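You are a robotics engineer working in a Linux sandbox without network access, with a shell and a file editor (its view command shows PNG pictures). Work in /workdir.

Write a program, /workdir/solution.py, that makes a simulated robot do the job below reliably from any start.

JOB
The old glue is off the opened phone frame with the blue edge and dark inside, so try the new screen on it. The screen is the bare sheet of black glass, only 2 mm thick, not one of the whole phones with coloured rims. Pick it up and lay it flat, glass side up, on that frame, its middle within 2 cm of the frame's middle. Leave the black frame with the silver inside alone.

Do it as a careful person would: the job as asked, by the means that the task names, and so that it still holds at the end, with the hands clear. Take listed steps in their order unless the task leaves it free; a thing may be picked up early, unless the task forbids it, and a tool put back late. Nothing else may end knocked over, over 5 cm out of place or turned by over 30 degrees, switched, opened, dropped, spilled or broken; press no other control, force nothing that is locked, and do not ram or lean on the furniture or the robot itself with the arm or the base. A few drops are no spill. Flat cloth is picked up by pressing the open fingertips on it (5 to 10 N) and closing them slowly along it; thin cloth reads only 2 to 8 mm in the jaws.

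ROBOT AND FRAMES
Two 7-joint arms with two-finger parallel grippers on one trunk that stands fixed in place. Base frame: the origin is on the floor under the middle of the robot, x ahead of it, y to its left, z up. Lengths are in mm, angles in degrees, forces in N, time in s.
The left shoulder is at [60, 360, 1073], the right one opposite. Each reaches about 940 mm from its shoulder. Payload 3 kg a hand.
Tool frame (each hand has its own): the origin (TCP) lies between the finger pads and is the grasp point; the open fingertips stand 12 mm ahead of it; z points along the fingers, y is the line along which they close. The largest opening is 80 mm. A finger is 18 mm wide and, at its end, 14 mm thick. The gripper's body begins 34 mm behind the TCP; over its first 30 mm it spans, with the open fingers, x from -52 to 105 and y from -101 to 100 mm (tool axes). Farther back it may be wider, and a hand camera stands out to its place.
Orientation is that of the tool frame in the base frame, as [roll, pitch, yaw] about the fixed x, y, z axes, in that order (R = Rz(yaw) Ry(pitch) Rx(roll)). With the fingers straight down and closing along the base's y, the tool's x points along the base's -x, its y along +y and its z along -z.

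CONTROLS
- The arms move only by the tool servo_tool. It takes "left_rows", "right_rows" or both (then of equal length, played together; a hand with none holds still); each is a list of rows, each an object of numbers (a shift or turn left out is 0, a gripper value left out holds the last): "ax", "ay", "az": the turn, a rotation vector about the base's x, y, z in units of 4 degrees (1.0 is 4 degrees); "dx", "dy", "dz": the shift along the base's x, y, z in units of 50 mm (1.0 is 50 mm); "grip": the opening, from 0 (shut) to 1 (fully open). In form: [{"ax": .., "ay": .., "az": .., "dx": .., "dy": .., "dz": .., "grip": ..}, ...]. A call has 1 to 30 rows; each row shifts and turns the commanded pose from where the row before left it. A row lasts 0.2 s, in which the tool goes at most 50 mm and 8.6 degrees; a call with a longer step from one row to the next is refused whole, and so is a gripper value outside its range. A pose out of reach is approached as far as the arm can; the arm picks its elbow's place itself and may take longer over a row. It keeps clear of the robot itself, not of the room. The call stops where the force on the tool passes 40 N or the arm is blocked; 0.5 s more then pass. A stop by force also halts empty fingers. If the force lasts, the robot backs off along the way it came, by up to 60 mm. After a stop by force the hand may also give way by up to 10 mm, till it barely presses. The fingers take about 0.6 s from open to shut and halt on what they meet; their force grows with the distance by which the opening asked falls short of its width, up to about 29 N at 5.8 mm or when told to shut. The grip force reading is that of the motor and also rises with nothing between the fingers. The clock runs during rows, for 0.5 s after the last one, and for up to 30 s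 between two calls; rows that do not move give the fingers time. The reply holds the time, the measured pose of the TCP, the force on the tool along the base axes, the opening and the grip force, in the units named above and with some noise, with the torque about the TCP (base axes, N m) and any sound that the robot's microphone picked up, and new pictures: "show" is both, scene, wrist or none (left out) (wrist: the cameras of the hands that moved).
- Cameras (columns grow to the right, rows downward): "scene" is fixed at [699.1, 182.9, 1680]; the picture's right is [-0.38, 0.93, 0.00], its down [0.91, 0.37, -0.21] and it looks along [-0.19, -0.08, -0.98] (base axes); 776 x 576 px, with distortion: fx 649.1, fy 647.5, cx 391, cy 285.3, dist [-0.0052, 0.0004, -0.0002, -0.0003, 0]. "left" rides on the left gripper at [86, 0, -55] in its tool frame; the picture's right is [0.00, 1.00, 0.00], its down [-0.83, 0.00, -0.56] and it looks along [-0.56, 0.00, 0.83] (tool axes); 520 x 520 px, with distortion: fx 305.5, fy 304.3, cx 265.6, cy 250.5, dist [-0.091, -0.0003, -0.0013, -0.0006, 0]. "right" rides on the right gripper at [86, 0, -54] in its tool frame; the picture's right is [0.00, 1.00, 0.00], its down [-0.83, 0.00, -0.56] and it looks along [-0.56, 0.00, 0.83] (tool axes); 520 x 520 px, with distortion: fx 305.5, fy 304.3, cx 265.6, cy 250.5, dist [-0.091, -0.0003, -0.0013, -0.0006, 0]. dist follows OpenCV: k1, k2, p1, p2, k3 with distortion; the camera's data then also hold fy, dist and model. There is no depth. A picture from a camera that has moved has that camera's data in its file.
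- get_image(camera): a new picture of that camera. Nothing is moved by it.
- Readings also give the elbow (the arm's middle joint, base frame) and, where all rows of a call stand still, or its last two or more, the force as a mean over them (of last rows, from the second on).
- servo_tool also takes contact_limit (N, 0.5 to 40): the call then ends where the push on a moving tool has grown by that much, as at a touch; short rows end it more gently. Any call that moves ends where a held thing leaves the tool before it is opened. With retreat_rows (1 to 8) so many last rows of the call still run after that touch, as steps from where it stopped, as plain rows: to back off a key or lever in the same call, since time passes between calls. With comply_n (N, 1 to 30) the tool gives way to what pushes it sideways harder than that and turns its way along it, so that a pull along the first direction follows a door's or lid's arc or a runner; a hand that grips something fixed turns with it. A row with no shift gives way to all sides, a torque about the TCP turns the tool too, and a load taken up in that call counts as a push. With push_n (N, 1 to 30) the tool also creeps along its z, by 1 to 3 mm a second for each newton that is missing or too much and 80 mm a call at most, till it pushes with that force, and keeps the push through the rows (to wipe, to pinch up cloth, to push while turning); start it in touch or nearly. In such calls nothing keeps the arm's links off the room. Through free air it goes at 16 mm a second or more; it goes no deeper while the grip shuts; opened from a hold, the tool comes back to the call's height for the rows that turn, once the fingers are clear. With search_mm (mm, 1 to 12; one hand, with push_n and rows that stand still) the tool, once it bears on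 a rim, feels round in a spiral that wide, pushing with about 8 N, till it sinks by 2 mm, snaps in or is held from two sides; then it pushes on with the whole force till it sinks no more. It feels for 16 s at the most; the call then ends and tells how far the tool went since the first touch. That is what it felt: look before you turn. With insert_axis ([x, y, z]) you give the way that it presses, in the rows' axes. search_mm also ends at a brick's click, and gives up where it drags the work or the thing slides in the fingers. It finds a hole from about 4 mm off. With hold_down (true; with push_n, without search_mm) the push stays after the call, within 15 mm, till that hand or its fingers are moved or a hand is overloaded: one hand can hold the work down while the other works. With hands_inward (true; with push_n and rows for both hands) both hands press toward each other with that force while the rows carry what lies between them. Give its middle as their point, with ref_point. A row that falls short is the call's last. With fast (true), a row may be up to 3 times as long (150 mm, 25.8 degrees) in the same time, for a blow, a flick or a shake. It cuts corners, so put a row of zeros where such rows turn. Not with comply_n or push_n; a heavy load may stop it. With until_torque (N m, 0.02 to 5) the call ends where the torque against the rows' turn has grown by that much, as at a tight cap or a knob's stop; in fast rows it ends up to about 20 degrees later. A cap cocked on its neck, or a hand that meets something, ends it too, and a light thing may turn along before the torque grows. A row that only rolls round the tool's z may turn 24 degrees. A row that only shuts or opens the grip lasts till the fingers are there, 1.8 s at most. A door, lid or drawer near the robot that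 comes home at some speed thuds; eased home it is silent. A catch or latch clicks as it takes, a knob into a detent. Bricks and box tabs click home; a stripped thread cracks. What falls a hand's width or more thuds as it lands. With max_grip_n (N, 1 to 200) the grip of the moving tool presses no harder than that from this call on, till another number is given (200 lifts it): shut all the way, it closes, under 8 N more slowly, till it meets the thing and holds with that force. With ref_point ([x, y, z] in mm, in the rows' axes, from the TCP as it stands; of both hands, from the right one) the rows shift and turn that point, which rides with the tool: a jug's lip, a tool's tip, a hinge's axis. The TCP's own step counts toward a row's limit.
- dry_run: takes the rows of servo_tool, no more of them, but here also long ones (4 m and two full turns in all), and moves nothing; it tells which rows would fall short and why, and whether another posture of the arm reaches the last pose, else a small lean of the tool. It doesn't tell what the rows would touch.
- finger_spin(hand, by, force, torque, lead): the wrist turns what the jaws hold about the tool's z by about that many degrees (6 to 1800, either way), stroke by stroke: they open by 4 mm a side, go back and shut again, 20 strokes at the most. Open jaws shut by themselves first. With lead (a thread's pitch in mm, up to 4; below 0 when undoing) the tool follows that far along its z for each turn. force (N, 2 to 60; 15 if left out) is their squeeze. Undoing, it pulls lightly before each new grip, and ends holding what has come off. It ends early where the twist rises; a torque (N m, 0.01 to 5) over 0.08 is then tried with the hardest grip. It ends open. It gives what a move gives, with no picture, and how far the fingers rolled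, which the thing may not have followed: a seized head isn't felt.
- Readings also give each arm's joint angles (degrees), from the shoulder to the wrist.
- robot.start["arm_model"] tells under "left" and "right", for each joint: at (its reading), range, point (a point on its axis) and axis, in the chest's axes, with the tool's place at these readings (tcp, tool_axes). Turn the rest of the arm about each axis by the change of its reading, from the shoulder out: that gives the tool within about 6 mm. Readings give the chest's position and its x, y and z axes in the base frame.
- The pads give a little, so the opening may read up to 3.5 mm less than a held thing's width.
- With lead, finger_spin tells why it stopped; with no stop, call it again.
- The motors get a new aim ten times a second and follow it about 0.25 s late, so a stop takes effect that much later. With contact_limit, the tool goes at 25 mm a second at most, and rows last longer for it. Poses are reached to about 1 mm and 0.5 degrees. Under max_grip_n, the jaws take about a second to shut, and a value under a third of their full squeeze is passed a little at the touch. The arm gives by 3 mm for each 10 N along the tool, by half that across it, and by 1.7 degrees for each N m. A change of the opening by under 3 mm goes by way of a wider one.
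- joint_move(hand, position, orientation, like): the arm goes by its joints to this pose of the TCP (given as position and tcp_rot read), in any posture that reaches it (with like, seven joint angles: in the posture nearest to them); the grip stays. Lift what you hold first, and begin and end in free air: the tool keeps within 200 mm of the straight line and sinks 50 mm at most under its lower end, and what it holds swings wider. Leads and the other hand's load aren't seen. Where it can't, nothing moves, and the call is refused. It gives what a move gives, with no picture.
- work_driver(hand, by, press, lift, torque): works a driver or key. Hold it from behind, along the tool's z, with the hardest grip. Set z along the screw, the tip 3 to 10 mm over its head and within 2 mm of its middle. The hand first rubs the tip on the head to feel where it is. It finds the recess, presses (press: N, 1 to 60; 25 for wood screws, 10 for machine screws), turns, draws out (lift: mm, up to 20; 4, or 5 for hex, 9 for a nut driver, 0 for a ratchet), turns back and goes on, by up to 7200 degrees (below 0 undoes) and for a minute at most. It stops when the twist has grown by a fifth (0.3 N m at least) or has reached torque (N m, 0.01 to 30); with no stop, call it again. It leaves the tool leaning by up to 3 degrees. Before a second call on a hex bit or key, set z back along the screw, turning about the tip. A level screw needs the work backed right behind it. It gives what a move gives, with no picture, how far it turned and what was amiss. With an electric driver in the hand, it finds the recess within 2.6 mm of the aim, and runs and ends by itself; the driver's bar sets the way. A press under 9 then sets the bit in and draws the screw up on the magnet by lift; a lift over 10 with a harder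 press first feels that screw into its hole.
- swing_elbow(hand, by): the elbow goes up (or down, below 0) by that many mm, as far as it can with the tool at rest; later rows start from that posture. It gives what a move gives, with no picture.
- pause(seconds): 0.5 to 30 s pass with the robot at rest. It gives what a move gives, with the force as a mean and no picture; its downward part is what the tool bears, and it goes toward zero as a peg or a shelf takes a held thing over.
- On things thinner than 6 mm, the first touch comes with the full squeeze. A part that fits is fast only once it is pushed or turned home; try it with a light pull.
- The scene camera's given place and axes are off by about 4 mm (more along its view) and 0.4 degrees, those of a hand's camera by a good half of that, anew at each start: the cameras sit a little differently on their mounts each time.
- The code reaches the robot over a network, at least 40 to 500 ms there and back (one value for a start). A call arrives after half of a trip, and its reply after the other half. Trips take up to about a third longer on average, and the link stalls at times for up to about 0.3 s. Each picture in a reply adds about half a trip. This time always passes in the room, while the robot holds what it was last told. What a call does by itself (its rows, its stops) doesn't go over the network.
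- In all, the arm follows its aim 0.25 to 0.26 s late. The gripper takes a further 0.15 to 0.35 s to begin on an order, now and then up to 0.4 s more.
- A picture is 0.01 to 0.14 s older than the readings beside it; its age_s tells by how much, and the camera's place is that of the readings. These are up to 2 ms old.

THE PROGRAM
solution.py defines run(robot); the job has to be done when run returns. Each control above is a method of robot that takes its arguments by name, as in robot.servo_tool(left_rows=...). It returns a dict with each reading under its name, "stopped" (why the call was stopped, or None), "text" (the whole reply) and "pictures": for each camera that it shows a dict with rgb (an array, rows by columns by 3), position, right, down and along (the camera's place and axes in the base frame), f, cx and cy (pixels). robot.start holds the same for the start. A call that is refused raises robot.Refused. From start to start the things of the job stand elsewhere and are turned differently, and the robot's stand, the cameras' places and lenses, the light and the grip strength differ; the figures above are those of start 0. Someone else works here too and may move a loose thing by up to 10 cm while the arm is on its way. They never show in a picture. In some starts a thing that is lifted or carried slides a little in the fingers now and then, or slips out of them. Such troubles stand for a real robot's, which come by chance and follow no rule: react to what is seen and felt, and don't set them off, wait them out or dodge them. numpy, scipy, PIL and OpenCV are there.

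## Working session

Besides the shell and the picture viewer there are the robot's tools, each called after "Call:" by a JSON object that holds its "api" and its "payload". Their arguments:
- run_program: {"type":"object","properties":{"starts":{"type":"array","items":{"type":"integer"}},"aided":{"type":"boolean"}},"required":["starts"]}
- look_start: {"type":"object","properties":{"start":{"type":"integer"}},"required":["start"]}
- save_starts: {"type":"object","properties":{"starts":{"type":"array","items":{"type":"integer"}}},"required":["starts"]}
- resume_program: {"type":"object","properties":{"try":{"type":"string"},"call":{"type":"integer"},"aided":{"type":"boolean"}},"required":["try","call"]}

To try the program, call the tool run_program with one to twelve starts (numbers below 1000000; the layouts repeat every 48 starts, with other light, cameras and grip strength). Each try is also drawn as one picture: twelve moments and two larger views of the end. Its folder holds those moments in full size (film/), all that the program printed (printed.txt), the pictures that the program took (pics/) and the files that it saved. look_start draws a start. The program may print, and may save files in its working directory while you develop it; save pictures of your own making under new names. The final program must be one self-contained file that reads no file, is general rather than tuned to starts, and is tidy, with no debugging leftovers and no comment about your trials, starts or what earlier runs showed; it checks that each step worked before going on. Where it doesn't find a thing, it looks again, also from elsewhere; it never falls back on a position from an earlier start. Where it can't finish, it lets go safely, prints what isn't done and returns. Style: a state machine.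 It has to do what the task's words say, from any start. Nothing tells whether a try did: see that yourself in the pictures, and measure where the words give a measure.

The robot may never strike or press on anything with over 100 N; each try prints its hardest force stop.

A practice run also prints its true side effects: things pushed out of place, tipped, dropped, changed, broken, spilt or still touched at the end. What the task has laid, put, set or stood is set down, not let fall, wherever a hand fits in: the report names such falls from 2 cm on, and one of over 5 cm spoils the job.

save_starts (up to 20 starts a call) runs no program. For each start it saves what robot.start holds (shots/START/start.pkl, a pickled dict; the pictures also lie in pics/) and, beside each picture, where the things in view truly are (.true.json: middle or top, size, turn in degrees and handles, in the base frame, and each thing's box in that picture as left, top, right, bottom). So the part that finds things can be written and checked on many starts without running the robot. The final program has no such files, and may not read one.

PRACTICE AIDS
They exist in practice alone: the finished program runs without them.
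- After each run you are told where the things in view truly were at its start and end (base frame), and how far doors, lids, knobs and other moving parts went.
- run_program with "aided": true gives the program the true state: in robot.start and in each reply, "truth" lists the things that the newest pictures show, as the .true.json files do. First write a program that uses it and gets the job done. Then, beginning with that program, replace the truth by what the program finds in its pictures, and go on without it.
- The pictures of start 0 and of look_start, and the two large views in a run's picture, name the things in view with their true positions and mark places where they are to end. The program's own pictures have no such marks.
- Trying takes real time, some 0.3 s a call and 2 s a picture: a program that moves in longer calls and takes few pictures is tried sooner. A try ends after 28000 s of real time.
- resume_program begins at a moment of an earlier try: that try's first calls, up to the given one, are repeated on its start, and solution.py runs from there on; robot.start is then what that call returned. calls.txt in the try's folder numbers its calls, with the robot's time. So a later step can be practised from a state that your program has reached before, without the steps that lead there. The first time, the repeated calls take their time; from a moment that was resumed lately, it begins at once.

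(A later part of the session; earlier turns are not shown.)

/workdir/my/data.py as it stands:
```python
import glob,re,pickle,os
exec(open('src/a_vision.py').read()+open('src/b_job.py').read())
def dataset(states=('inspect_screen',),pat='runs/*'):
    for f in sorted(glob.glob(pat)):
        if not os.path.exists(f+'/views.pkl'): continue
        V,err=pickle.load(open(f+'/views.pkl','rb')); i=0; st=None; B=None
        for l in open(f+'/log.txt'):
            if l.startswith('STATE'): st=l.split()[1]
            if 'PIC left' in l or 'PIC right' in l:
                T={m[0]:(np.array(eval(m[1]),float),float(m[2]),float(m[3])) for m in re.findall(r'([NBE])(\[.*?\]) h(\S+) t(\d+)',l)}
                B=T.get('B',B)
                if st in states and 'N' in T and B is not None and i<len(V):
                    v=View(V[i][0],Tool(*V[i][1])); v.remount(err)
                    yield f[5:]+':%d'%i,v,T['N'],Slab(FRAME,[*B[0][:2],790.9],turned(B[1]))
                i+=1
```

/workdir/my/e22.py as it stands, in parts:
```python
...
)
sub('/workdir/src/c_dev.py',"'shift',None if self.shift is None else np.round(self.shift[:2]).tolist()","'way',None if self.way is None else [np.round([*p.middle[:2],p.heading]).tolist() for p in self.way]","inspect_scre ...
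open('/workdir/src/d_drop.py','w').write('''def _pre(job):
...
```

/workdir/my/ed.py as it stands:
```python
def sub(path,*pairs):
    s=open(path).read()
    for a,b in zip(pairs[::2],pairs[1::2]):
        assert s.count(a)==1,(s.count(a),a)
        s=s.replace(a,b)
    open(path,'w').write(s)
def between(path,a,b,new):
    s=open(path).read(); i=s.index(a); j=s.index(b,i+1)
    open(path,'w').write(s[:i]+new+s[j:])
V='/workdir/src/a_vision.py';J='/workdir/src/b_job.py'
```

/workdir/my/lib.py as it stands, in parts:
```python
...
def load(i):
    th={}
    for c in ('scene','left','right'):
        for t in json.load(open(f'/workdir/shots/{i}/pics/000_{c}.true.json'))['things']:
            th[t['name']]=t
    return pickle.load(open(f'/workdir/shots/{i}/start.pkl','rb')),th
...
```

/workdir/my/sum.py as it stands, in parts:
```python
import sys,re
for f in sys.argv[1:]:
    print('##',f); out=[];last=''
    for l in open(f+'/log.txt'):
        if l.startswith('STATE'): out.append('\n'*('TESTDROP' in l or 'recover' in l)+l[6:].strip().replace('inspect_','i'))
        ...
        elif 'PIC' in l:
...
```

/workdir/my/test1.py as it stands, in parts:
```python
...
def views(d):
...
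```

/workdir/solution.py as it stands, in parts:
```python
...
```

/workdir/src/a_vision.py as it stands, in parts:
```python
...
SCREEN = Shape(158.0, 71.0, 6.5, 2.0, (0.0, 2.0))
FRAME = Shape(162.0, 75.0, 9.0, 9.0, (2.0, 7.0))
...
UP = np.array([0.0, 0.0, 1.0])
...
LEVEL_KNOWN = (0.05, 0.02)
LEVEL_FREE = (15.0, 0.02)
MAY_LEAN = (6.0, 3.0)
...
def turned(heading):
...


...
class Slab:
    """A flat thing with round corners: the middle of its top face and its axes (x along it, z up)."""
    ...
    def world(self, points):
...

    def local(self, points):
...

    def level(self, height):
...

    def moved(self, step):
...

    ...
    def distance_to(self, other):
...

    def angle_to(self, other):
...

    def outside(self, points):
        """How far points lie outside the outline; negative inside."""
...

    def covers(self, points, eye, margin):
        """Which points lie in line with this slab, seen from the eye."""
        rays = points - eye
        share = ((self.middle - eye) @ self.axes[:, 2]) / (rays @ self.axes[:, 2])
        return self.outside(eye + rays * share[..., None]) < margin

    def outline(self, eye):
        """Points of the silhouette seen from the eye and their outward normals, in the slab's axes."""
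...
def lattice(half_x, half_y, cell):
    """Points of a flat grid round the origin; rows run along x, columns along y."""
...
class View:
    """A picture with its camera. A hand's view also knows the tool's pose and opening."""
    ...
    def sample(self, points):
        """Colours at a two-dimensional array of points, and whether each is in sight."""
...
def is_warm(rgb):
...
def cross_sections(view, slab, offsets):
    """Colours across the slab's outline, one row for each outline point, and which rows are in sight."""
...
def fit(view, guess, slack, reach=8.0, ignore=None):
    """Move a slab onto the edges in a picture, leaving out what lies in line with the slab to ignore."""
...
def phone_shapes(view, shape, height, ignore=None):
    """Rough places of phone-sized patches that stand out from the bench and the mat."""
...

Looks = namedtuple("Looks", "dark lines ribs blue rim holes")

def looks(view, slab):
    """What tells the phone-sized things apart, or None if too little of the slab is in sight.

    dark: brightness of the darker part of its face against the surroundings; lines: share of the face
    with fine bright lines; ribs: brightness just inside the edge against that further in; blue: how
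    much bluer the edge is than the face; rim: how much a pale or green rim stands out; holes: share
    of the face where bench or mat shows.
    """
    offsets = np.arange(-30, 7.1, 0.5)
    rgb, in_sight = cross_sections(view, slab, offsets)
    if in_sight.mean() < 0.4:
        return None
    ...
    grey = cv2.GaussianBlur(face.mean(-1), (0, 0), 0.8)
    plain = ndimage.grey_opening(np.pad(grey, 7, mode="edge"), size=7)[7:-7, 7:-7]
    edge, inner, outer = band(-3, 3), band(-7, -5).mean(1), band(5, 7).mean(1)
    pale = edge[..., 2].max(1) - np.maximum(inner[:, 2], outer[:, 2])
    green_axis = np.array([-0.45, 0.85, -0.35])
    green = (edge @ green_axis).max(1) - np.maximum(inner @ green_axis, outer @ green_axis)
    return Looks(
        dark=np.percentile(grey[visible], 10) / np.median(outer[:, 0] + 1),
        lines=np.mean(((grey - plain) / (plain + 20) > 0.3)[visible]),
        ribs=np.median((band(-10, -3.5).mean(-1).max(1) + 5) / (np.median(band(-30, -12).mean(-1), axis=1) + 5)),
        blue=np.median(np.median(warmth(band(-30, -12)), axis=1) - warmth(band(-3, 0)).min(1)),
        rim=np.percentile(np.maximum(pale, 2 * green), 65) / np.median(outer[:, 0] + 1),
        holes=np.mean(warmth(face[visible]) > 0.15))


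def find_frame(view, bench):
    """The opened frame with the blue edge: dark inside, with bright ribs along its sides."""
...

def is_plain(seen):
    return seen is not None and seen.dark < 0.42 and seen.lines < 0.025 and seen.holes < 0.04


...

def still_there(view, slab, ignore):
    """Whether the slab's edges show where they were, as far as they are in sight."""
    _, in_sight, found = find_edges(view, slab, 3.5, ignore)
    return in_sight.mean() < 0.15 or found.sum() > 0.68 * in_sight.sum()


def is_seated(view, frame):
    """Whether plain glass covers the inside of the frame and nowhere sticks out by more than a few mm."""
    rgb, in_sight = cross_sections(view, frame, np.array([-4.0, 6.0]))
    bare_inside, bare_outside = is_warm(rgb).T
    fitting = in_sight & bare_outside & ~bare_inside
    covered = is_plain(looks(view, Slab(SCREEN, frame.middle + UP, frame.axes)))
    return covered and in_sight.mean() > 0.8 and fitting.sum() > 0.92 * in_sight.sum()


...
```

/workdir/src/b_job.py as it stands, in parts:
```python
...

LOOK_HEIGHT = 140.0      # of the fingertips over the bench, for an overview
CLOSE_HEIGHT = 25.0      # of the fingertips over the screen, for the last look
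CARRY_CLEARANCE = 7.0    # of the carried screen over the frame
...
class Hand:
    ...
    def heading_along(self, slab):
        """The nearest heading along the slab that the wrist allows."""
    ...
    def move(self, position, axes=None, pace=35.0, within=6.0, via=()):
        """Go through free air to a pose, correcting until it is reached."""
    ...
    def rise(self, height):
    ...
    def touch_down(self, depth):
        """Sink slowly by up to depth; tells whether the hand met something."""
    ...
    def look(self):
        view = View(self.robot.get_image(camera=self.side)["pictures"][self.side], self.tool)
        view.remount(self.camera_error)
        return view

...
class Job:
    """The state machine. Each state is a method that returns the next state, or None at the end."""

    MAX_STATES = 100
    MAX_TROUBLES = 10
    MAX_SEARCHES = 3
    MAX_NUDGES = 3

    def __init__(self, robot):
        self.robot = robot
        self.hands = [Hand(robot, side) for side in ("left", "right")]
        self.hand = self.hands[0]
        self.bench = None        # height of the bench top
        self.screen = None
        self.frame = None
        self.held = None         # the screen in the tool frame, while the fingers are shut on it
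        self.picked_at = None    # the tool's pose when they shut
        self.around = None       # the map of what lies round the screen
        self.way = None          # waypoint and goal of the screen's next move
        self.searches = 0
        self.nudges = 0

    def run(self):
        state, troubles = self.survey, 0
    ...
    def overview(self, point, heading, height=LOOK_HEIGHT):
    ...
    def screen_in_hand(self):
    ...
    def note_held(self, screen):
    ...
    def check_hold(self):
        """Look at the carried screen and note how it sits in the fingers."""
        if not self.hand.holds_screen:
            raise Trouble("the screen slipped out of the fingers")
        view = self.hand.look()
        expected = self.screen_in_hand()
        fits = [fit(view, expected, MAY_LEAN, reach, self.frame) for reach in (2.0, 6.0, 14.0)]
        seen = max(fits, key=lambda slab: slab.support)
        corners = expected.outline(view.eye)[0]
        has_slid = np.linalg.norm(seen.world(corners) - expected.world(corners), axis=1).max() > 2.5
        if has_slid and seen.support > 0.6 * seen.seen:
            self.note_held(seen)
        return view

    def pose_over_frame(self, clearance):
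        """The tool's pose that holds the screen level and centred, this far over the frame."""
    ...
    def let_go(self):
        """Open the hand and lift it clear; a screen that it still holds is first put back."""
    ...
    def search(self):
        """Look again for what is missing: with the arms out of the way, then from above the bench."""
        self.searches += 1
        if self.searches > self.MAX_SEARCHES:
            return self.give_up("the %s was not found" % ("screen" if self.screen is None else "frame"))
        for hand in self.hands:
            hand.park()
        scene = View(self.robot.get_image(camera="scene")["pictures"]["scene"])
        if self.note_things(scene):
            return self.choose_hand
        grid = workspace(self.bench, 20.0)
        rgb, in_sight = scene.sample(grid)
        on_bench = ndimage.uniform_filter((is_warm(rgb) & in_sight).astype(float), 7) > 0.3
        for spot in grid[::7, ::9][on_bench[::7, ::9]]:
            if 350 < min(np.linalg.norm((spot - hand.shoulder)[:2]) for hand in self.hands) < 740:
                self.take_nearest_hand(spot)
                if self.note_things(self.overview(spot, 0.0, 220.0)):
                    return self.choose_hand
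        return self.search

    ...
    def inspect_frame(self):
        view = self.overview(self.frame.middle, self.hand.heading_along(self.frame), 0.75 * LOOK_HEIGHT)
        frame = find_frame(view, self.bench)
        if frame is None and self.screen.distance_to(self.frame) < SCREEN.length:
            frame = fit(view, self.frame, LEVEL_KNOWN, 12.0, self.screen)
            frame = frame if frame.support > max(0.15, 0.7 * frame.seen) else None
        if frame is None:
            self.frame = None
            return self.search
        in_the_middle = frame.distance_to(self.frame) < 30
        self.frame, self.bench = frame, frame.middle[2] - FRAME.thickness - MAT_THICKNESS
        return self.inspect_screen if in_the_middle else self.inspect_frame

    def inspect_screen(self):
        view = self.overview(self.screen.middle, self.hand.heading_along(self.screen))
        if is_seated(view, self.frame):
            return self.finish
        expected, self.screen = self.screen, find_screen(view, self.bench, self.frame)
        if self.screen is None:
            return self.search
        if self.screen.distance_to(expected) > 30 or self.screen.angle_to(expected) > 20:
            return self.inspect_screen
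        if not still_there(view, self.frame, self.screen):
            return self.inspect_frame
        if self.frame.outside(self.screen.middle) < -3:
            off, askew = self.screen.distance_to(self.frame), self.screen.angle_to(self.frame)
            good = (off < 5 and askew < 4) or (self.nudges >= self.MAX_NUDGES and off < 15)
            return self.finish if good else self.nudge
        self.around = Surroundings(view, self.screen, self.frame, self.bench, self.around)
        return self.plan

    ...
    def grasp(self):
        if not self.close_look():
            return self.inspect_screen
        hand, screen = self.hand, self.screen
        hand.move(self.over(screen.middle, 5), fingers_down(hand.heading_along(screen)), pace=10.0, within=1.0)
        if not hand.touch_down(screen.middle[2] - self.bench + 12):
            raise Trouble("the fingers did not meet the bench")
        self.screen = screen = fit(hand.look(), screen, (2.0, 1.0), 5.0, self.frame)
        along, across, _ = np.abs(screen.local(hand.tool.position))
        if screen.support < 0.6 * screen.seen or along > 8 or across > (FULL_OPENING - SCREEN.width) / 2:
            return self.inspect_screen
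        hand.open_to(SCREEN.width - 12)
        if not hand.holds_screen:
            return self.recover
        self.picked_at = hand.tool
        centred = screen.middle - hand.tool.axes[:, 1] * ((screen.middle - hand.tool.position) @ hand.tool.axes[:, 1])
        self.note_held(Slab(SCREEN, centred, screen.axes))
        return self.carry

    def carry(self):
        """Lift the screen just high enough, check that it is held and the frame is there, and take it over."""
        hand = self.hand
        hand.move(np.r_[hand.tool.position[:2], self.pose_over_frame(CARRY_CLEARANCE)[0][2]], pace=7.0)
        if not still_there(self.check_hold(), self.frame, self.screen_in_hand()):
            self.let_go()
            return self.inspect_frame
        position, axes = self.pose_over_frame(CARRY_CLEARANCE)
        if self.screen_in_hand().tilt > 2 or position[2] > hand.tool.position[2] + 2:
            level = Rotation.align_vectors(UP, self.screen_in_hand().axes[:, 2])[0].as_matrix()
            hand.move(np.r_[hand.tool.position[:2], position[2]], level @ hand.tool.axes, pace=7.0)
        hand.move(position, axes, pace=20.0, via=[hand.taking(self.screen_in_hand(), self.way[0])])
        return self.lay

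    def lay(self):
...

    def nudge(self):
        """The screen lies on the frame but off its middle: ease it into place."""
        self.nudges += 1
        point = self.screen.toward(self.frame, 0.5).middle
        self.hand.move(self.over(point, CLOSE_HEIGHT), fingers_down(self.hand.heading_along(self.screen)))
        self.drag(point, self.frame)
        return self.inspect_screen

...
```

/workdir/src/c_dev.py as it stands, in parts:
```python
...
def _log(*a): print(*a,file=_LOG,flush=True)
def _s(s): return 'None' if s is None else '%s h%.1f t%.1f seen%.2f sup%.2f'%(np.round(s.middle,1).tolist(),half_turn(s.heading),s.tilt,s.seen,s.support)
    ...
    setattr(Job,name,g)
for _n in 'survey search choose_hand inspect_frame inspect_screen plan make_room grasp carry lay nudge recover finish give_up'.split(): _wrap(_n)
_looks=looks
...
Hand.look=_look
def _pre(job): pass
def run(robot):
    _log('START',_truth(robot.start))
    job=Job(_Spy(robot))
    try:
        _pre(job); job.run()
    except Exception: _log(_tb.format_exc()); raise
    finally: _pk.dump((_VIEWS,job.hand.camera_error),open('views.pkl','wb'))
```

View /workdir/my/t3.png

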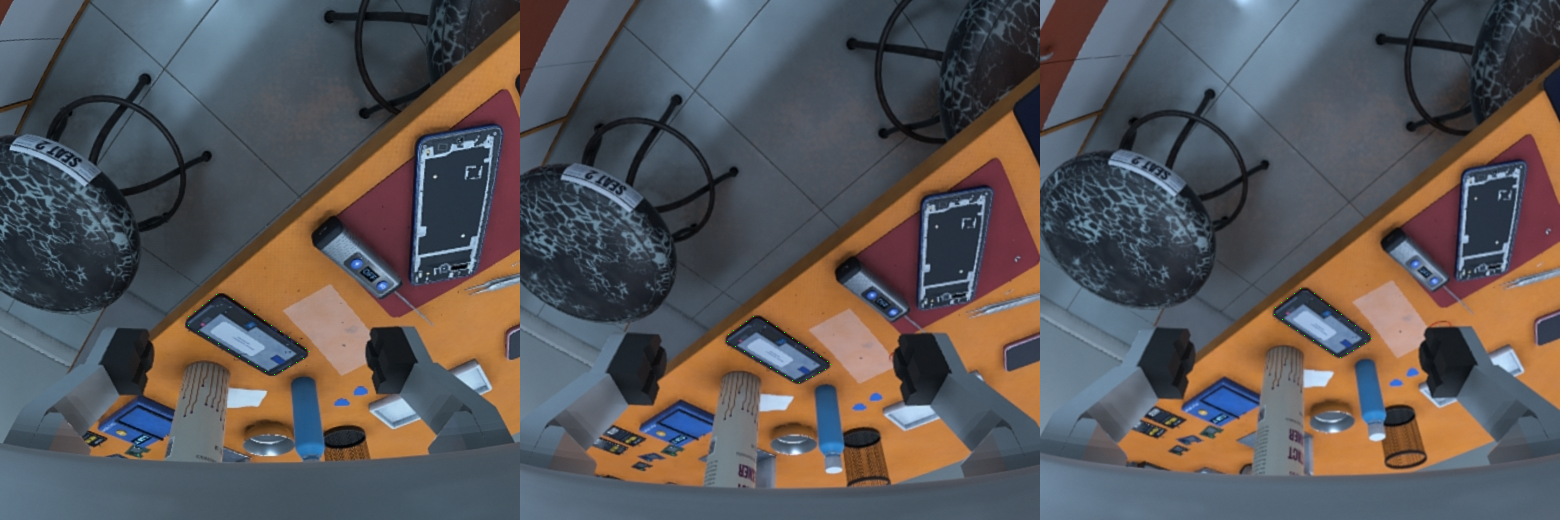

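```bash
cd /workdir && cat > my/t8.py <<'E'
import sys; sys.path.insert(0,'my')
from test1 import views,load
exec(open('my/data.py').read())
from multiprocessing import Pool
def feats(tag,w,f,s):
    T={'screen':s,'frame':f,'green':f+[-384,380],'black':f+[178,-197],'band':f+[-50,327],'pink':f+[170,245]}
    rows=[]
    for c in phone_shapes(w,SCREEN,783.):
        q=fit(w,c,LEVEL_FREE);L=looks(w,q)
        n=min(T,key=lambda k:np.linalg.norm(T[k]-q.middle[:2]))
        if np.linalg.norm(T[n]-q.middle[:2])>35:n='other'
        if not L or (n!='screen' and (q.support<.55*q.seen or L.dark>.5 or L.lines>.03)): continue
        face,vis=w.sample(q.world(lattice(74,31.5,1.)));g=face.mean(-1)[vis]
        p=np.percentile(g,[10,30,50])+5
        rows.append((tag,n,[q.middle[2]-780,q.support/q.seen,*L,p[1]/p[0],p[2]/p[0],L.dark*(p[2]-5)/(p[0]-5)]))
    return rows
def one(i):
    if i<0:
        return sum((feats('near',v,F.middle[:2],N[0][:2]) for n,v,N,F in dataset(pat='runs/0[01][0167]*' if i==-1 else 'runs/none') if np.linalg.norm(N[0][:2]-F.middle[:2])>128),[])
    d,th=load(i);v=views(d)
    f=np.array(th['blue phone frame screen seat']['top'])[:2]; s=np.array(th['new phone screen']['centre'])[:2]
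    return sum((feats(k,View(v[k].picture,v[k].tool),f,s) for k in v),[])
if __name__=='__main__':
    cv2.setNumThreads(1)
    rows=sum(Pool(2).map(one,range(-1,60),1),[]); pickle.dump(rows,open('my/rows.pkl','wb'))
    print('z sup',Looks._fields,'p30 p50 dark50')
    for k in sorted({r[:2] for r in rows},key=lambda k:k[::-1]):
        A=np.array([r[2] for r in rows if r[:2]==k]);print(*k,len(A),' | '.join('%.2f %.2f'%(a,b) if j else '%.0f %.0f'%(a,b) for j,(a,b) in enumerate(zip(A.min(0),A.max(0)))))
E
time OMP_NUM_THREADS=1 OPENBLAS_NUM_THREADS=1 python3 my/t8.py
```

```text
z sup ('dark', 'lines', 'ribs', 'blue', 'rim', 'holes') p30 p50 dark50
scene band 3 15 28 | 0.72 0.78 | 0.47 0.48 | 0.02 0.03 | 0.89 0.93 | 0.00 0.01 | 0.02 0.03 | 0.01 0.02 | 1.37 1.46 | 2.10 2.23 | 1.04 1.14
right black 60 -8 13 | 0.62 0.96 | 0.30 0.38 | 0.00 0.01 | 0.77 0.94 | -0.26 -0.03 | -0.03 0.03 | 0.00 0.00 | 1.29 1.46 | 2.27 2.63 | 0.82 0.98
scene black 34 -32 43 | 0.58 1.00 | 0.31 0.42 | 0.00 0.03 | 0.74 0.98 | -0.06 -0.01 | -0.03 0.07 | 0.00 0.04 | 1.14 1.63 | 2.40 2.69 | 0.82 1.09
left frame 1 -8 -8 | 0.84 0.84 | 0.47 0.47 | 0.03 0.03 | 1.13 1.13 | 0.02 0.02 | 0.01 0.01 | 0.00 0.00 | 1.02 1.02 | 1.05 1.05 | 0.50 0.50
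left green 15 12 32 | 0.69 0.95 | 0.16 0.19 | 0.00 0.00 | 0.95 1.27 | -0.08 -0.01 | 0.16 0.36 | 0.00 0.01 | 1.03 1.09 | 1.07 1.17 | 0.17 0.22
scene green 9 21 70 | 0.55 0.97 | 0.14 0.21 | 0.00 0.02 | 1.01 2.27 | -0.12 -0.02 | 0.08 0.41 | 0.00 0.00 | 1.02 1.11 | 1.04 5.18 | 0.17 1.08
left other 16 2 34 | 0.56 1.00 | 0.21 0.48 | 0.00 0.02 | 0.75 1.21 | -0.22 0.01 | -0.01 0.13 | 0.00 0.01 | 1.14 1.60 | 1.18 2.77 | 0.47 0.86
near other 8 5 34 | 0.57 0.97 | 0.22 0.37 | 0.00 0.01 | 0.91 1.12 | -0.26 -0.01 | 0.01 0.03 | 0.00 0.05 | 1.04 2.09 | 1.08 2.53 | 0.30 0.63
right other 22 -0 40 | 0.63 1.00 | 0.31 0.43 | 0.00 0.01 | 0.78 1.50 | -0.38 -0.03 | -0.01 0.15 | 0.00 0.02 | 1.02 1.64 | 1.04 2.00 | 0.35 0.79
scene other 1 29 29 | 0.57 0.57 | 0.49 0.49 | 0.00 0.00 | 1.00 1.00 | -0.03 -0.03 | 0.00 0.00 | 0.01 0.01 | 2.00 2.00 | 2.20 2.20 | 1.12 1.12
left pink 60 3 31 | 0.61 0.99 | 0.16 0.31 | 0.00 0.02 | 1.01 2.67 | -0.35 -0.15 | -0.01 0.39 | 0.00 0.02 | 1.02 1.12 | 1.03 1.21 | 0.17 0.34
near pink 46 -8 13 | 0.80 1.00 | 0.26 0.43 | 0.00 0.00 | 1.00 1.16 | -0.19 -0.03 | 0.10 0.34 | 0.00 0.00 | 1.05 1.09 | 1.09 1.18 | 0.30 0.49
scene pink 46 3 40 | 0.66 1.00 | 0.16 0.34 | 0.00 0.00 | 0.77 1.18 | -0.21 -0.00 | 0.24 0.99 | 0.00 0.00 | 1.01 1.60 | 1.02 2.91 | 0.17 0.86
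left screen 60 -10 4 | 0.84 1.00 | 0.14 0.18 | 0.00 0.00 | 0.99 1.04 | -0.37 -0.09 | 0.00 0.07 | 0.00 0.00 | 1.01 1.07 | 1.02 1.26 | 0.15 0.21
near screen 61 -1 4 | 0.95 1.00 | 0.14 0.19 | 0.00 0.00 | 0.94 1.06 | -0.06 -0.01 | 0.01 0.05 | 0.00 0.00 | 1.04 1.22 | 1.09 1.32 | 0.18 0.25
right screen 23 -8 5 | 0.91 1.00 | 0.16 0.29 | 0.00 0.00 | 0.96 1.15 | -0.13 -0.01 | 0.01 0.06 | 0.00 0.00 | 1.04 1.12 | 1.05 1.48 | 0.17 0.35
scene screen 60 -15 9 | 0.91 1.00 | 0.12 0.28 | 0.00 0.00 | 0.98 1.03 | -0.23 -0.01 | 0.00 0.07 | 0.00 0.00 | 1.01 1.47 | 1.02 2.73 | 0.15 0.66
real	2m40.381s
user	4m49.220s
sys	0m12.412s
```

```bash
cd /workdir && python3 - <<'E'
import sys,json,glob; sys.path.insert(0,'my')
from ed import *
import numpy as np
seen={}
for i in range(48):
    th=[]
    for f in glob.glob('shots/%d/**/*.true.json'%i,recursive=True):
        t=json.load(open(f)); th+=t['things'] if isinstance(t,dict) else t
    fr=[x for x in th if x['name']=='blue phone frame screen seat'][0]['top']
    for x in th:
        if 'centre' in x and 'size' in x:
            c=np.array(x['centre']); top=c[2]+x['size'][2]/2
            if top>830: seen[(x['name'],round(top))]=(np.round(c[:2]-fr[:2]+[727,119]).tolist(),x['size'])
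for k,v in sorted(seen.items(),key=lambda a:-a[0][1])[:14]: print(k,v)
sub(V,
'"dark lines ribs blue rim holes"','"dark bright lines ribs blue rim holes"',
'''        lines=np.mean(((grey''','''        bright=np.median(grey[visible]) / np.median(outer[:, 0] + 1),
        lines=np.mean(((grey''',
)
between(V,"    dark: brightness of the darker",'    """\n    offsets','''    dark, bright: brightness of the darker part and of most of its face, against the surroundings;
    lines: share of the face with fine bright lines; ribs: brightness just inside the edge against that
    further in; blue: how much bluer the edge is than the face; rim: how much a pale or green rim stands
    out; holes: share of the face where bench or mat shows.
''')
between(V,"def is_plain(seen):","def still_there",'''def is_glass(seen):
    return seen is not None and seen.dark < 0.42 and seen.bright < 0.72 and seen.lines < 0.025 and seen.holes < 0.04


def find_screen(view, bench, frame=None, near=None):
    """The bare glass: plain, dark but for glare, with no rim, and too thin to be a whole phone.

    With the frame given, it is also found where it leans or lies on the frame.
    """
    guesses = phone_shapes(view, SCREEN, bench + SCREEN.thickness, frame)
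    if frame is not None:
        guesses += [Slab(SCREEN, frame.world(np.array([x, y, 0])), frame.axes) for x in (-9, 9) for y in (-9, 9)]
    screens = []
    for guess in guesses:
        if near is not None and guess.distance_to(near) > 190:
            continue
        if frame is not None and frame.outside(guess.world(guess.outline(view.eye)[0])).min() < 0:
            slab = fit(view, guess.level(frame.middle[2]), LEVEL_KNOWN, ignore=frame)
            slab = fit(view, slab, LEVEL_KNOWN if frame.outside(slab.middle) < -3 else MAY_LEAN, 4.0, frame)
            seen = looks(view, slab)
            right = slab.support > max(0.08, 0.68 * slab.seen) and is_glass(seen) and 0.8 < seen.ribs < 1.13
        else:
            slab = fit(view, guess, LEVEL_FREE, ignore=frame)
            seen = looks(view, slab)
            thin = slab.middle[2] - bench < 4 + 0.02 * (view.eye[2] - bench)
            bare = is_glass(seen) and 0.9 < seen.ribs < 1.13 and seen.rim < 0.1
            right = thin and bare and slab.support > 0.7 * slab.seen
        if right:
            screens.append(slab)
    return max(screens, key=lambda slab: slab.support, default=None)


''')
sub(V,"covered = is_plain(","covered = is_glass(")
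sub(J,"find_screen(view, self.bench, self.frame)","find_screen(view, self.bench, self.frame, self.screen)")
E
```

```text
(no output)
```

View /workdir/runs/010_start6/film.png

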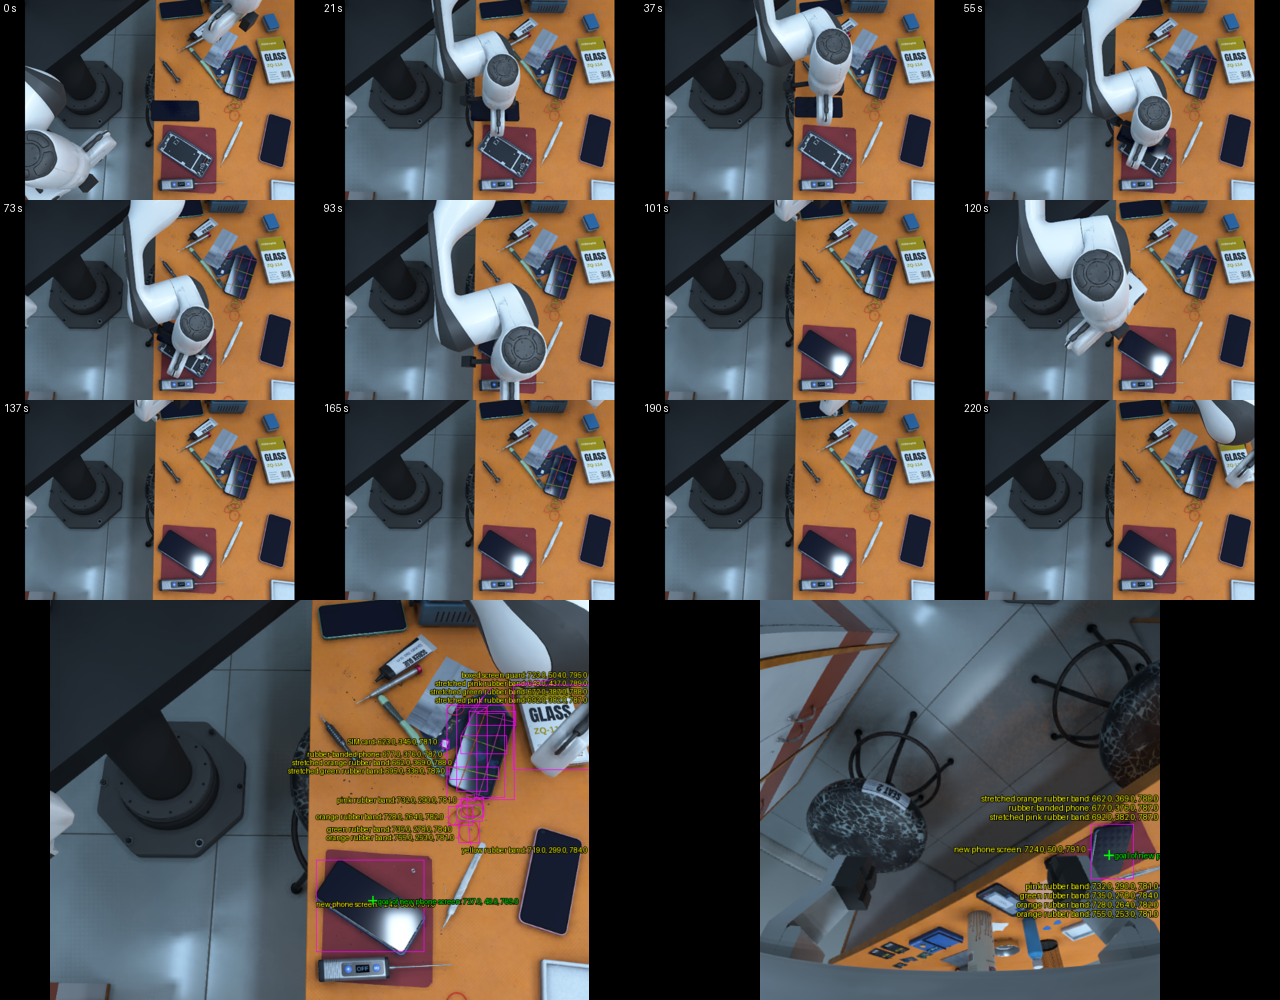

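```bash
cd /workdir && cat > my/t9.py <<'E'
exec(open('my/data.py').read())
for n,v,N,F in dataset(('lay',)):
    s=Slab(SCREEN,N[0]+[0,0,1],turned(N[1]))
    rgb,ins=cross_sections(v,s,np.array([3.,5,7,9]))
    print(n,round(ins.mean(),2),np.round(is_warm(rgb[ins]).mean(0),2),end='; ')
E
python3 my/t9.py
```

```text
006_start3:10 0.58 [0.75 0.99 0.99 0.94]; 006_start4:19 0.78 [1.   1.   1.   0.97]; 006_start9:11 0.78 [0.61 0.97 0.94 0.97]; 007_start12:24 0.76 [0.8  0.95 0.95 0.93]; 007_start17:27 0.75 [0.77 0.95 0.97 0.95]; 007_start23:18 0.58 [0.72 0.99 0.99 0.97]; 007_start5:23 0.77 [0.99 0.97 0.93 0.92]; 011_start27:17 0.75 [0.77 0.97 0.95 0.92]; 011_start7:19 0.77 [0.96 0.94 0.9  0.88]; 
```

```bash
cd /workdir && python3 - <<'E'
import sys; sys.path.insert(0,'my')
from ed import *
sub(V,'''def is_seated(view, frame):''','''def hides_frame(view, screen):
    """Whether nothing but mat and bench shows round the screen, as when it is held right over the frame."""
    rgb, in_sight = cross_sections(view, screen, np.array([5.0, 8.0]))
    return is_warm(rgb[in_sight]).any(1).sum() >= 0.83 * in_sight.sum()


def is_seated(view, frame):''')
sub(J,
"self.overview(spot, 0.0, 220.0)","self.overview(spot, 0.0, SEARCH_HEIGHT)",
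"LOOK_HEIGHT = 140.0 ","SEARCH_HEIGHT = 250.0    # of the fingertips over the bench, while searching\nLOOK_HEIGHT = 140.0 ",
'''        frame = find_frame(view, self.bench)
        if frame is None and''','''        frame = find_frame(view, self.bench)
        if frame is None and self.picked_at is not None and is_seated(view, self.frame):
            return self.finish
        if frame is None and''',
'''        self.check_hold()
        hand.move(*self.pose_over_frame(4.0), pace=5.0, within=0.8)
        if not hand.touch_down(9.0):
            self.let_go()
            return self.inspect_frame
''','''        if not hides_frame(self.check_hold(), self.screen_in_hand()) and self.doubts < self.MAX_DOUBTS:
            return self.doubt_frame
        hand.move(*self.pose_over_frame(4.0), pace=5.0, within=1.2)
        if not hand.touch_down(9.0):
            return self.doubt_frame
''',
'''        if not still_there(self.check_hold(), self.frame, self.screen_in_hand()):
            self.let_go()
            return self.inspect_frame
''','''        if not still_there(self.check_hold(), self.frame, self.screen_in_hand()) and self.doubts < self.MAX_DOUBTS:
            return self.doubt_frame
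''',
'''    def nudge(self):''','''    def doubt_frame(self):
        """The frame doesn't seem to be where it was: put the screen back and look again."""
        self.doubts += 1
        self.let_go()
        return self.inspect_frame

    def nudge(self):''',
"    MAX_NUDGES = 3\n","    MAX_NUDGES = 3\n    MAX_DOUBTS = 2\n",
"        self.nudges = 0\n","        self.nudges = 0\n        self.doubts = 0\n",
"pace=10.0, within=1.0)","pace=10.0, within=1.5)",
)
sub('/workdir/src/c_dev.py',"lay nudge","lay doubt_frame nudge")
open('/workdir/src/e_decoy.py','w').write('''def _pre(job):
    insp=job.inspect_screen; lay=job.lay; st={'a':1,'b':1}
    def i():
        if st.pop('a',0):
            f=job.frame.middle
            for n,o,h in (('pink',[163,232],-63),('band',[-50,327],-66),('green',[-384,380],53),('black',[178,-197],45)):
                p=f+[*o,0]; _log('STATE DECOY',n)
                try:
                    v=job.overview(p,job.hand.heading_along(Slab(SCREEN,p,turned(h))))
                    _log('   DECOY RESULT',n,_s(find_screen(v,job.bench,job.frame,Slab(SCREEN,p,turned(h)))),'F',_s(find_frame(v,job.bench)))
                except Trouble as e: _log('   DECOY RESULT',n,e)
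                job.hand.rise(1030)
            job.screen=job.frame=None; nt=job.note_things
            job.note_things=lambda v: v.tool is not None and nt(v)
            return job.search
        return insp()
    def l():
        if st.pop('b',0):
            job.frame=job.frame.moved(np.array([0,22.,0,0,0,0])); job.hand.move(*job.pose_over_frame(CARRY_CLEARANCE))
        return lay()
    job.inspect_screen=i; job.lay=l
''')
E
cat src/a_vision.py src/b_job.py src/c_dev.py src/e_decoy.py > solution.py
```

```text
(no output)
```

Call:
{"api": "run_program", "payload": {"starts": [20], "aided": true}}

```text
start 20: the program ran to its end; ended at 170 s after 92 calls; force stops 0; side effects: none; picture: runs/013_start20/film.png
truly, at the start (base frame, mm): new phone screen middle [585.0, 191.0, 781.0], turned -45.0 degrees; blue phone frame screen seat top [692.0, 83.0, 789.0], turned -78.0 degrees; pink rubber band middle [557.0, 445.0, 785.0]; dirty cleaning rag middle [526.0, 446.0, 782.0], its own corners [[473.0, 517.0, 780.0], [510.0, 362.0, 780.0], [543.0, 369.0, 783.0], [504.0, 521.0, 781.0]], 71% lying open; silver screwdriver swivel top middle [457.0, 454.0, 789.0], turned to -0.0 degrees (shut 0.0, open 360.0); charging board middle [577.0, 413.0, 782.0], turned -45.0 degrees; phone back cover middle [583.0, 436.0, 781.0], turned -20.0 degrees; silver precision screwdriver middle [441.0, 387.0, 786.0], turned -103.0 degrees; stretched pink rubber band middle [614.0, 472.0, 789.0]; screen glue tube middle [425.0, 447.0, 790.0], turned -93.0 degrees; cleaning toothbrush middle [538.0, 350.0, 786.0], turned -11.0 degrees; SIM card middle [588.0, 380.0, 781.0], turned -45.0 degrees; stretched orange rubber band middle [627.0, 404.0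, 788.0]; stretched green rubber band middle [636.0, 422.0, 788.0]; rubber-banded phone middle [642.0, 411.0, 787.0], turned -156.0 degrees; glue remover speed button middle [732.0, -7.0, 807.0], slid to -0.0 (shut 0.0, open 2.0)
truly, at the end (base frame, mm): new phone screen middle [689.0, 108.0, 791.0], turned -80.0 degrees; blue phone frame screen seat top [691.0, 83.0, 789.0], turned -78.0 degrees; yellow rubber band middle [692.0, 341.0, 786.0]; green rubber band middle [700.0, 313.0, 784.0]; yellow rubber band middle [684.0, 334.0, 784.0]; pink rubber band middle [697.0, 325.0, 781.0]; orange rubber band middle [720.0, 288.0, 781.0]; stretched green rubber band middle [659.0, 371.0, 787.0]; orange rubber band middle [692.0, 299.0, 782.0]; phone middle [863.0, 318.0, 784.0], turned 27.0 degrees; stretched pink rubber band middle [657.0, 417.0, 787.0]; rubber-banded phone middle [642.0, 411.0, 787.0], turned -156.0 degrees; stretched green rubber band middle [636.0, 422.0, 788.0]; steel tweezers middle [771.0, 215.0, 781.0], turned -74.0 degrees; stretched orange rubber band middle [627.0, 404.0, 788.0]; tweezers spring leg middle [772.0, 211.0, 785.0], turned to -0.0 degrees (shut 0.0, open 3.0)
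truly, parts that move: silver screwdriver swivel top turns from 0 (shut) to 360 (open) degrees: -0 at the start, -0 to -0 on the way, -0 at the end; glue remover speed button slides from 0 (shut) to 2 (open) mm: -0 at the start, -0 to -0 on the way, -0 at the end; glue remover power button slides from 0 (shut) to 2 (open) mm: -0 at the start, -0 to -0 on the way, -0 at the end; glue remover rod turns from 0 (shut) to 360 (open) degrees: 0 at the start, 0 to 0 on the way, 0 at the end; tweezers spring leg turns from 0 (shut) to 3 (open) degrees: -0 at the start, -0 to -0 on the way, -0 at the end; grey screwdriver swivel top turns from 0 (shut) to 360 (open) degrees: -0 at the start, -0 to -0 on the way, -0 at the end; screen heater dial turns from 0 (shut) to 180 (open) degrees: 0 at the start, 0 to 0 on the way, 0 at the end; screen heater switch turns from -9 (shut) to 9 (open) degrees: -9 at the start, -9 to -9 on the way, -9 at the end
Not done: the screen is not laid on the frame, because the frame was not found.
```

```bash
cd /workdir && python3 my/sum.py runs/013* | cut -c1-900; awk '/STATE DECOY/{f=1;n=0} /STATE search/{exit} f&&/looks/&&n++<2{print} /RESULT/' runs/013_start20/log.txt | cut -c1-170
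```

```text
## runs/013_start20
iframe <[585,191,781] h45 t0> DECOY pink DECOY band DECOY green DECOY black search choose_hand iframe i grasp carry <[586,191,798] h45 t0> lay <[687,104,799] h12 t0> held [2.0, -3.9, 3.7] [0.5, 4.3, 2.2] [685.8, i <[689,108,791] h10 t0> iframe search search search give_up
CLIP [700, 175, 783] h65 t0
    looks [861.7, 319.1, 788.9] h-63.1 t0.0 seen1.00 sup0.79 dark 0.18 bright 0.19 lines 0.00 ribs 1.00 blue -0.04 rim 0.40 holes 0.00
    looks [861.7, 319.2, 789.5] h-62.9 t0.0 seen1.00 sup0.98 dark 0.17 bright 0.18 lines 0.00 ribs 1.03 blue -0.14 rim 0.37 holes 0.00
   DECOY RESULT pink None F None
    looks [687.5, 92.0, 793.4] h12.5 t0.0 seen0.79 sup0.78 dark 0.44 bright 0.57 lines 0.06 ribs 1.16 blue -0.06 rim -0.05 holes 0.00
    looks [642.5, 410.8, 788.3] h-66.3 t0.0 seen1.00 sup0.61 dark 0.21 bright 0.31 lines 0.15 ribs 1.11 blue -0.07 rim 0.03 holes 0.05
   DECOY RESULT band None F None
    looks [308.1, 468.3, 792.2] h53.2 t0.0 seen1.00 sup0.62 dark 0.16 bright 0.20 lines 0.00 ribs 1.03 blue -0.05 rim 0.21 holes 0.00
    looks [307.4, 465.5, 789.4] h53.1 t0.0 seen1.00 sup0.92 dark 0.16 bright 0.20 lines 0.00 ribs 1.02 blue -0.05 rim 0.22 holes 0.00
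   DECOY RESULT green None F None
   DECOY RESULT black the arm cannot reach the place
```

```bash
cd /workdir && python3 - <<'E'
import sys; sys.path.insert(0,'my')
from ed import *
sub(V,'''def is_glass(seen):''','''def find_covered_frame(view, height, screen):
    """The frame from those of its edges that show beside the screen lying on it."""
    guesses = phone_shapes(view, FRAME, height, screen) + nearly_under(screen.level(height), FRAME)
    frames = []
    for guess in guesses:
        if screen.overlaps(guess):
            slab = fit(view, guess, LEVEL_KNOWN, 12.0, screen)
            seen = looks(view, slab)
            if seen and seen.holes < 0.04 and slab.support > max(0.15, 0.75 * slab.seen):
                frames.append(slab)
    return max(frames, key=lambda slab: slab.support, default=None)


def is_glass(seen):''',
'''Looks = namedtuple(''','''def nearly_under(slab, shape):
    """Guesses for a thing that is nearly in line with the slab, off toward each of its corners."""
    return [Slab(shape, slab.world(np.array([x, y, 0])), slab.axes) for x in (-9, 9) for y in (-9, 9)]


Looks = namedtuple(''',
"guesses += [Slab(SCREEN, frame.world(np.array([x, y, 0])), frame.axes) for x in (-9, 9) for y in (-9, 9)]","guesses += nearly_under(frame, SCREEN)",
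"frame.outside(guess.world(guess.outline(view.eye)[0])).min() < 0:","frame.overlaps(guess):",
'''    def covers(self, points''','''    def overlaps(self, other):
        return self.outside(other.world(other.outline(other.middle + UP)[0])).min() < 0

    def covers(self, points''')
s=open(V).read().replace('nearly_under','nearly_in_line'); open(V,'w').write(s)
sub(J,'''        if frame is None and self.screen.distance_to(self.frame) < SCREEN.length:
            frame = fit(view, self.frame, LEVEL_KNOWN, 12.0, self.screen)
            frame = frame if frame.support > max(0.15, 0.7 * frame.seen) else None
        if frame is None:
''','''        frame = frame or find_covered_frame(view, self.frame.middle[2], self.screen)
        if frame is None:
''')
between(J,"        fits = [fit(view, expected","        return view",'''        fits = [fit(view, expected, MAY_LEAN, reach) for reach in (2.0, 6.0, 14.0)]
        between_jaws = [slab for slab in fits if abs(expected.local(slab.middle)[1]) < 2 and slab.angle_to(expected) < 1.5]
        seen = max(between_jaws, key=lambda slab: slab.support, default=expected)
        corners = expected.outline(view.eye)[0]
        has_slid = np.linalg.norm(seen.world(corners) - expected.world(corners), axis=1).max() > 3.5
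        if has_slid and seen.support > 0.7 * seen.seen:
            self.note_held(seen)
''')
E
cat > my/t9.py <<'E'
exec(open('my/data.py').read())
for n,v,N,F in dataset(('lay','carry'),'runs/01*'):
    s=Slab(SCREEN,[*N[0][:2],v.tool.position[2]-10],turned(N[1]))
    rgb,ins=cross_sections(v,s,np.array([5.,8]))
    print(n,'hides %.2f'%is_warm(rgb[ins]).any(1).mean(),*['%s %.1f %.2f|'%(np.round(s.local(q.middle),1),q.tilt,q.support/max(q.seen,.01)) for q in [fit(v,s,MAY_LEAN,r) for r in (2.,6.,14.)]])
for n,v,N,F in dataset(('inspect_frame','inspect_screen'),'runs/01*'):
    d=np.linalg.norm(N[0][:2]-F.middle[:2])
    if 6<d<100 and N[2]==0:
        f=find_covered_frame(v,790.9,Slab(SCREEN,N[0]+[0,0,1],turned(N[1])))
        print(n,round(d),None if f is None else round(f.distance_to(F),1),end='; ')
E
python3 my/t9.py; cat src/a_vision.py src/b_job.py src/c_dev.py src/e_decoy.py > solution.py
```

```text
010_start27:12 hides 1.00 [ 0.  -0.   0.7] 0.8 0.98| [ 0.  -0.   0.7] 1.0 0.99| [-0.   0.   0.7] 1.0 0.97|
011_start27:16 hides 0.92 [ 0.2 -0.2  1. ] 0.8 0.95| [ 0.1 -0.1  1.1] 0.8 0.94| [ 0.2 -0.2  1.1] 0.8 0.93|
011_start27:17 hides 0.99 [-0.4 -0.2  1.2] 1.3 0.85| [-3.  -0.2  1.4] 1.7 0.91| [-2.9 -0.2  1.4] 1.6 0.90|
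011_start7:18 hides 0.92 [-0.4  0.6 -0.1] 1.1 0.95| [-0.4  0.6 -0.1] 1.1 0.94| [-0.4  0.6 -0.1] 1.1 0.96|
011_start7:19 hides 0.93 [-1.4  0.5  0.5] 1.5 0.93| [-1.4  0.5  0.6] 1.5 0.93| [-1.4  0.5  0.5] 1.5 0.93|
013_start20:9 hides 1.00 [ 0.3 -0.7 -0.2] 0.4 1.00| [ 0.3 -0.7 -0.2] 0.4 0.99| [ 0.3 -0.7 -0.2] 0.4 0.99|
013_start20:10 hides 0.66 [ 1.1 -0.7 -0.4] 0.6 0.72| [-2.8 -2.3  2.7] 1.6 0.60| [-3.3 -4.9  5.7] 4.2 0.63|
010_start14:6 39 0.4; 010_start14:7 39 0.6; 010_start27:13 14 0.5; 010_start33:7 15 1.0; 010_start6:6 44 0.5; 010_start6:7 44 0.4; 011_start20:11 47 0.9; 011_start20:12 47 1.4; 011_start38:6 48 1.1; 011_start38:7 48 0.5; 011_start44:4 62 1.5; 011_start44:5 62 2.0; 013_start20:11 25 1.3; 013_start20:12 25 1.0; 
```

```bash
cd /workdir && cat > src/f_moved.py <<'E'
def _pre(job):
    rng=np.random.default_rng(); lay=job.lay; st={'b':1}
    def l():
        if st.pop('b',0):
            a=rng.uniform(0,6.28); r=rng.choice([9,13,20,30]); _log('STATE FAKE %d,%d'%(r*np.cos(a),abs(r*np.sin(a))))
            job.frame=job.frame.moved(np.array([r*np.cos(a),abs(r*np.sin(a)),0,0,0,rng.uniform(-6,6)])); job.hand.move(*job.pose_over_frame(CARRY_CLEARANCE))
        return lay()
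    job.lay=l
E
cat src/a_vision.py src/b_job.py src/c_dev.py src/f_moved.py > solution.py
```

```text
(no output)
```

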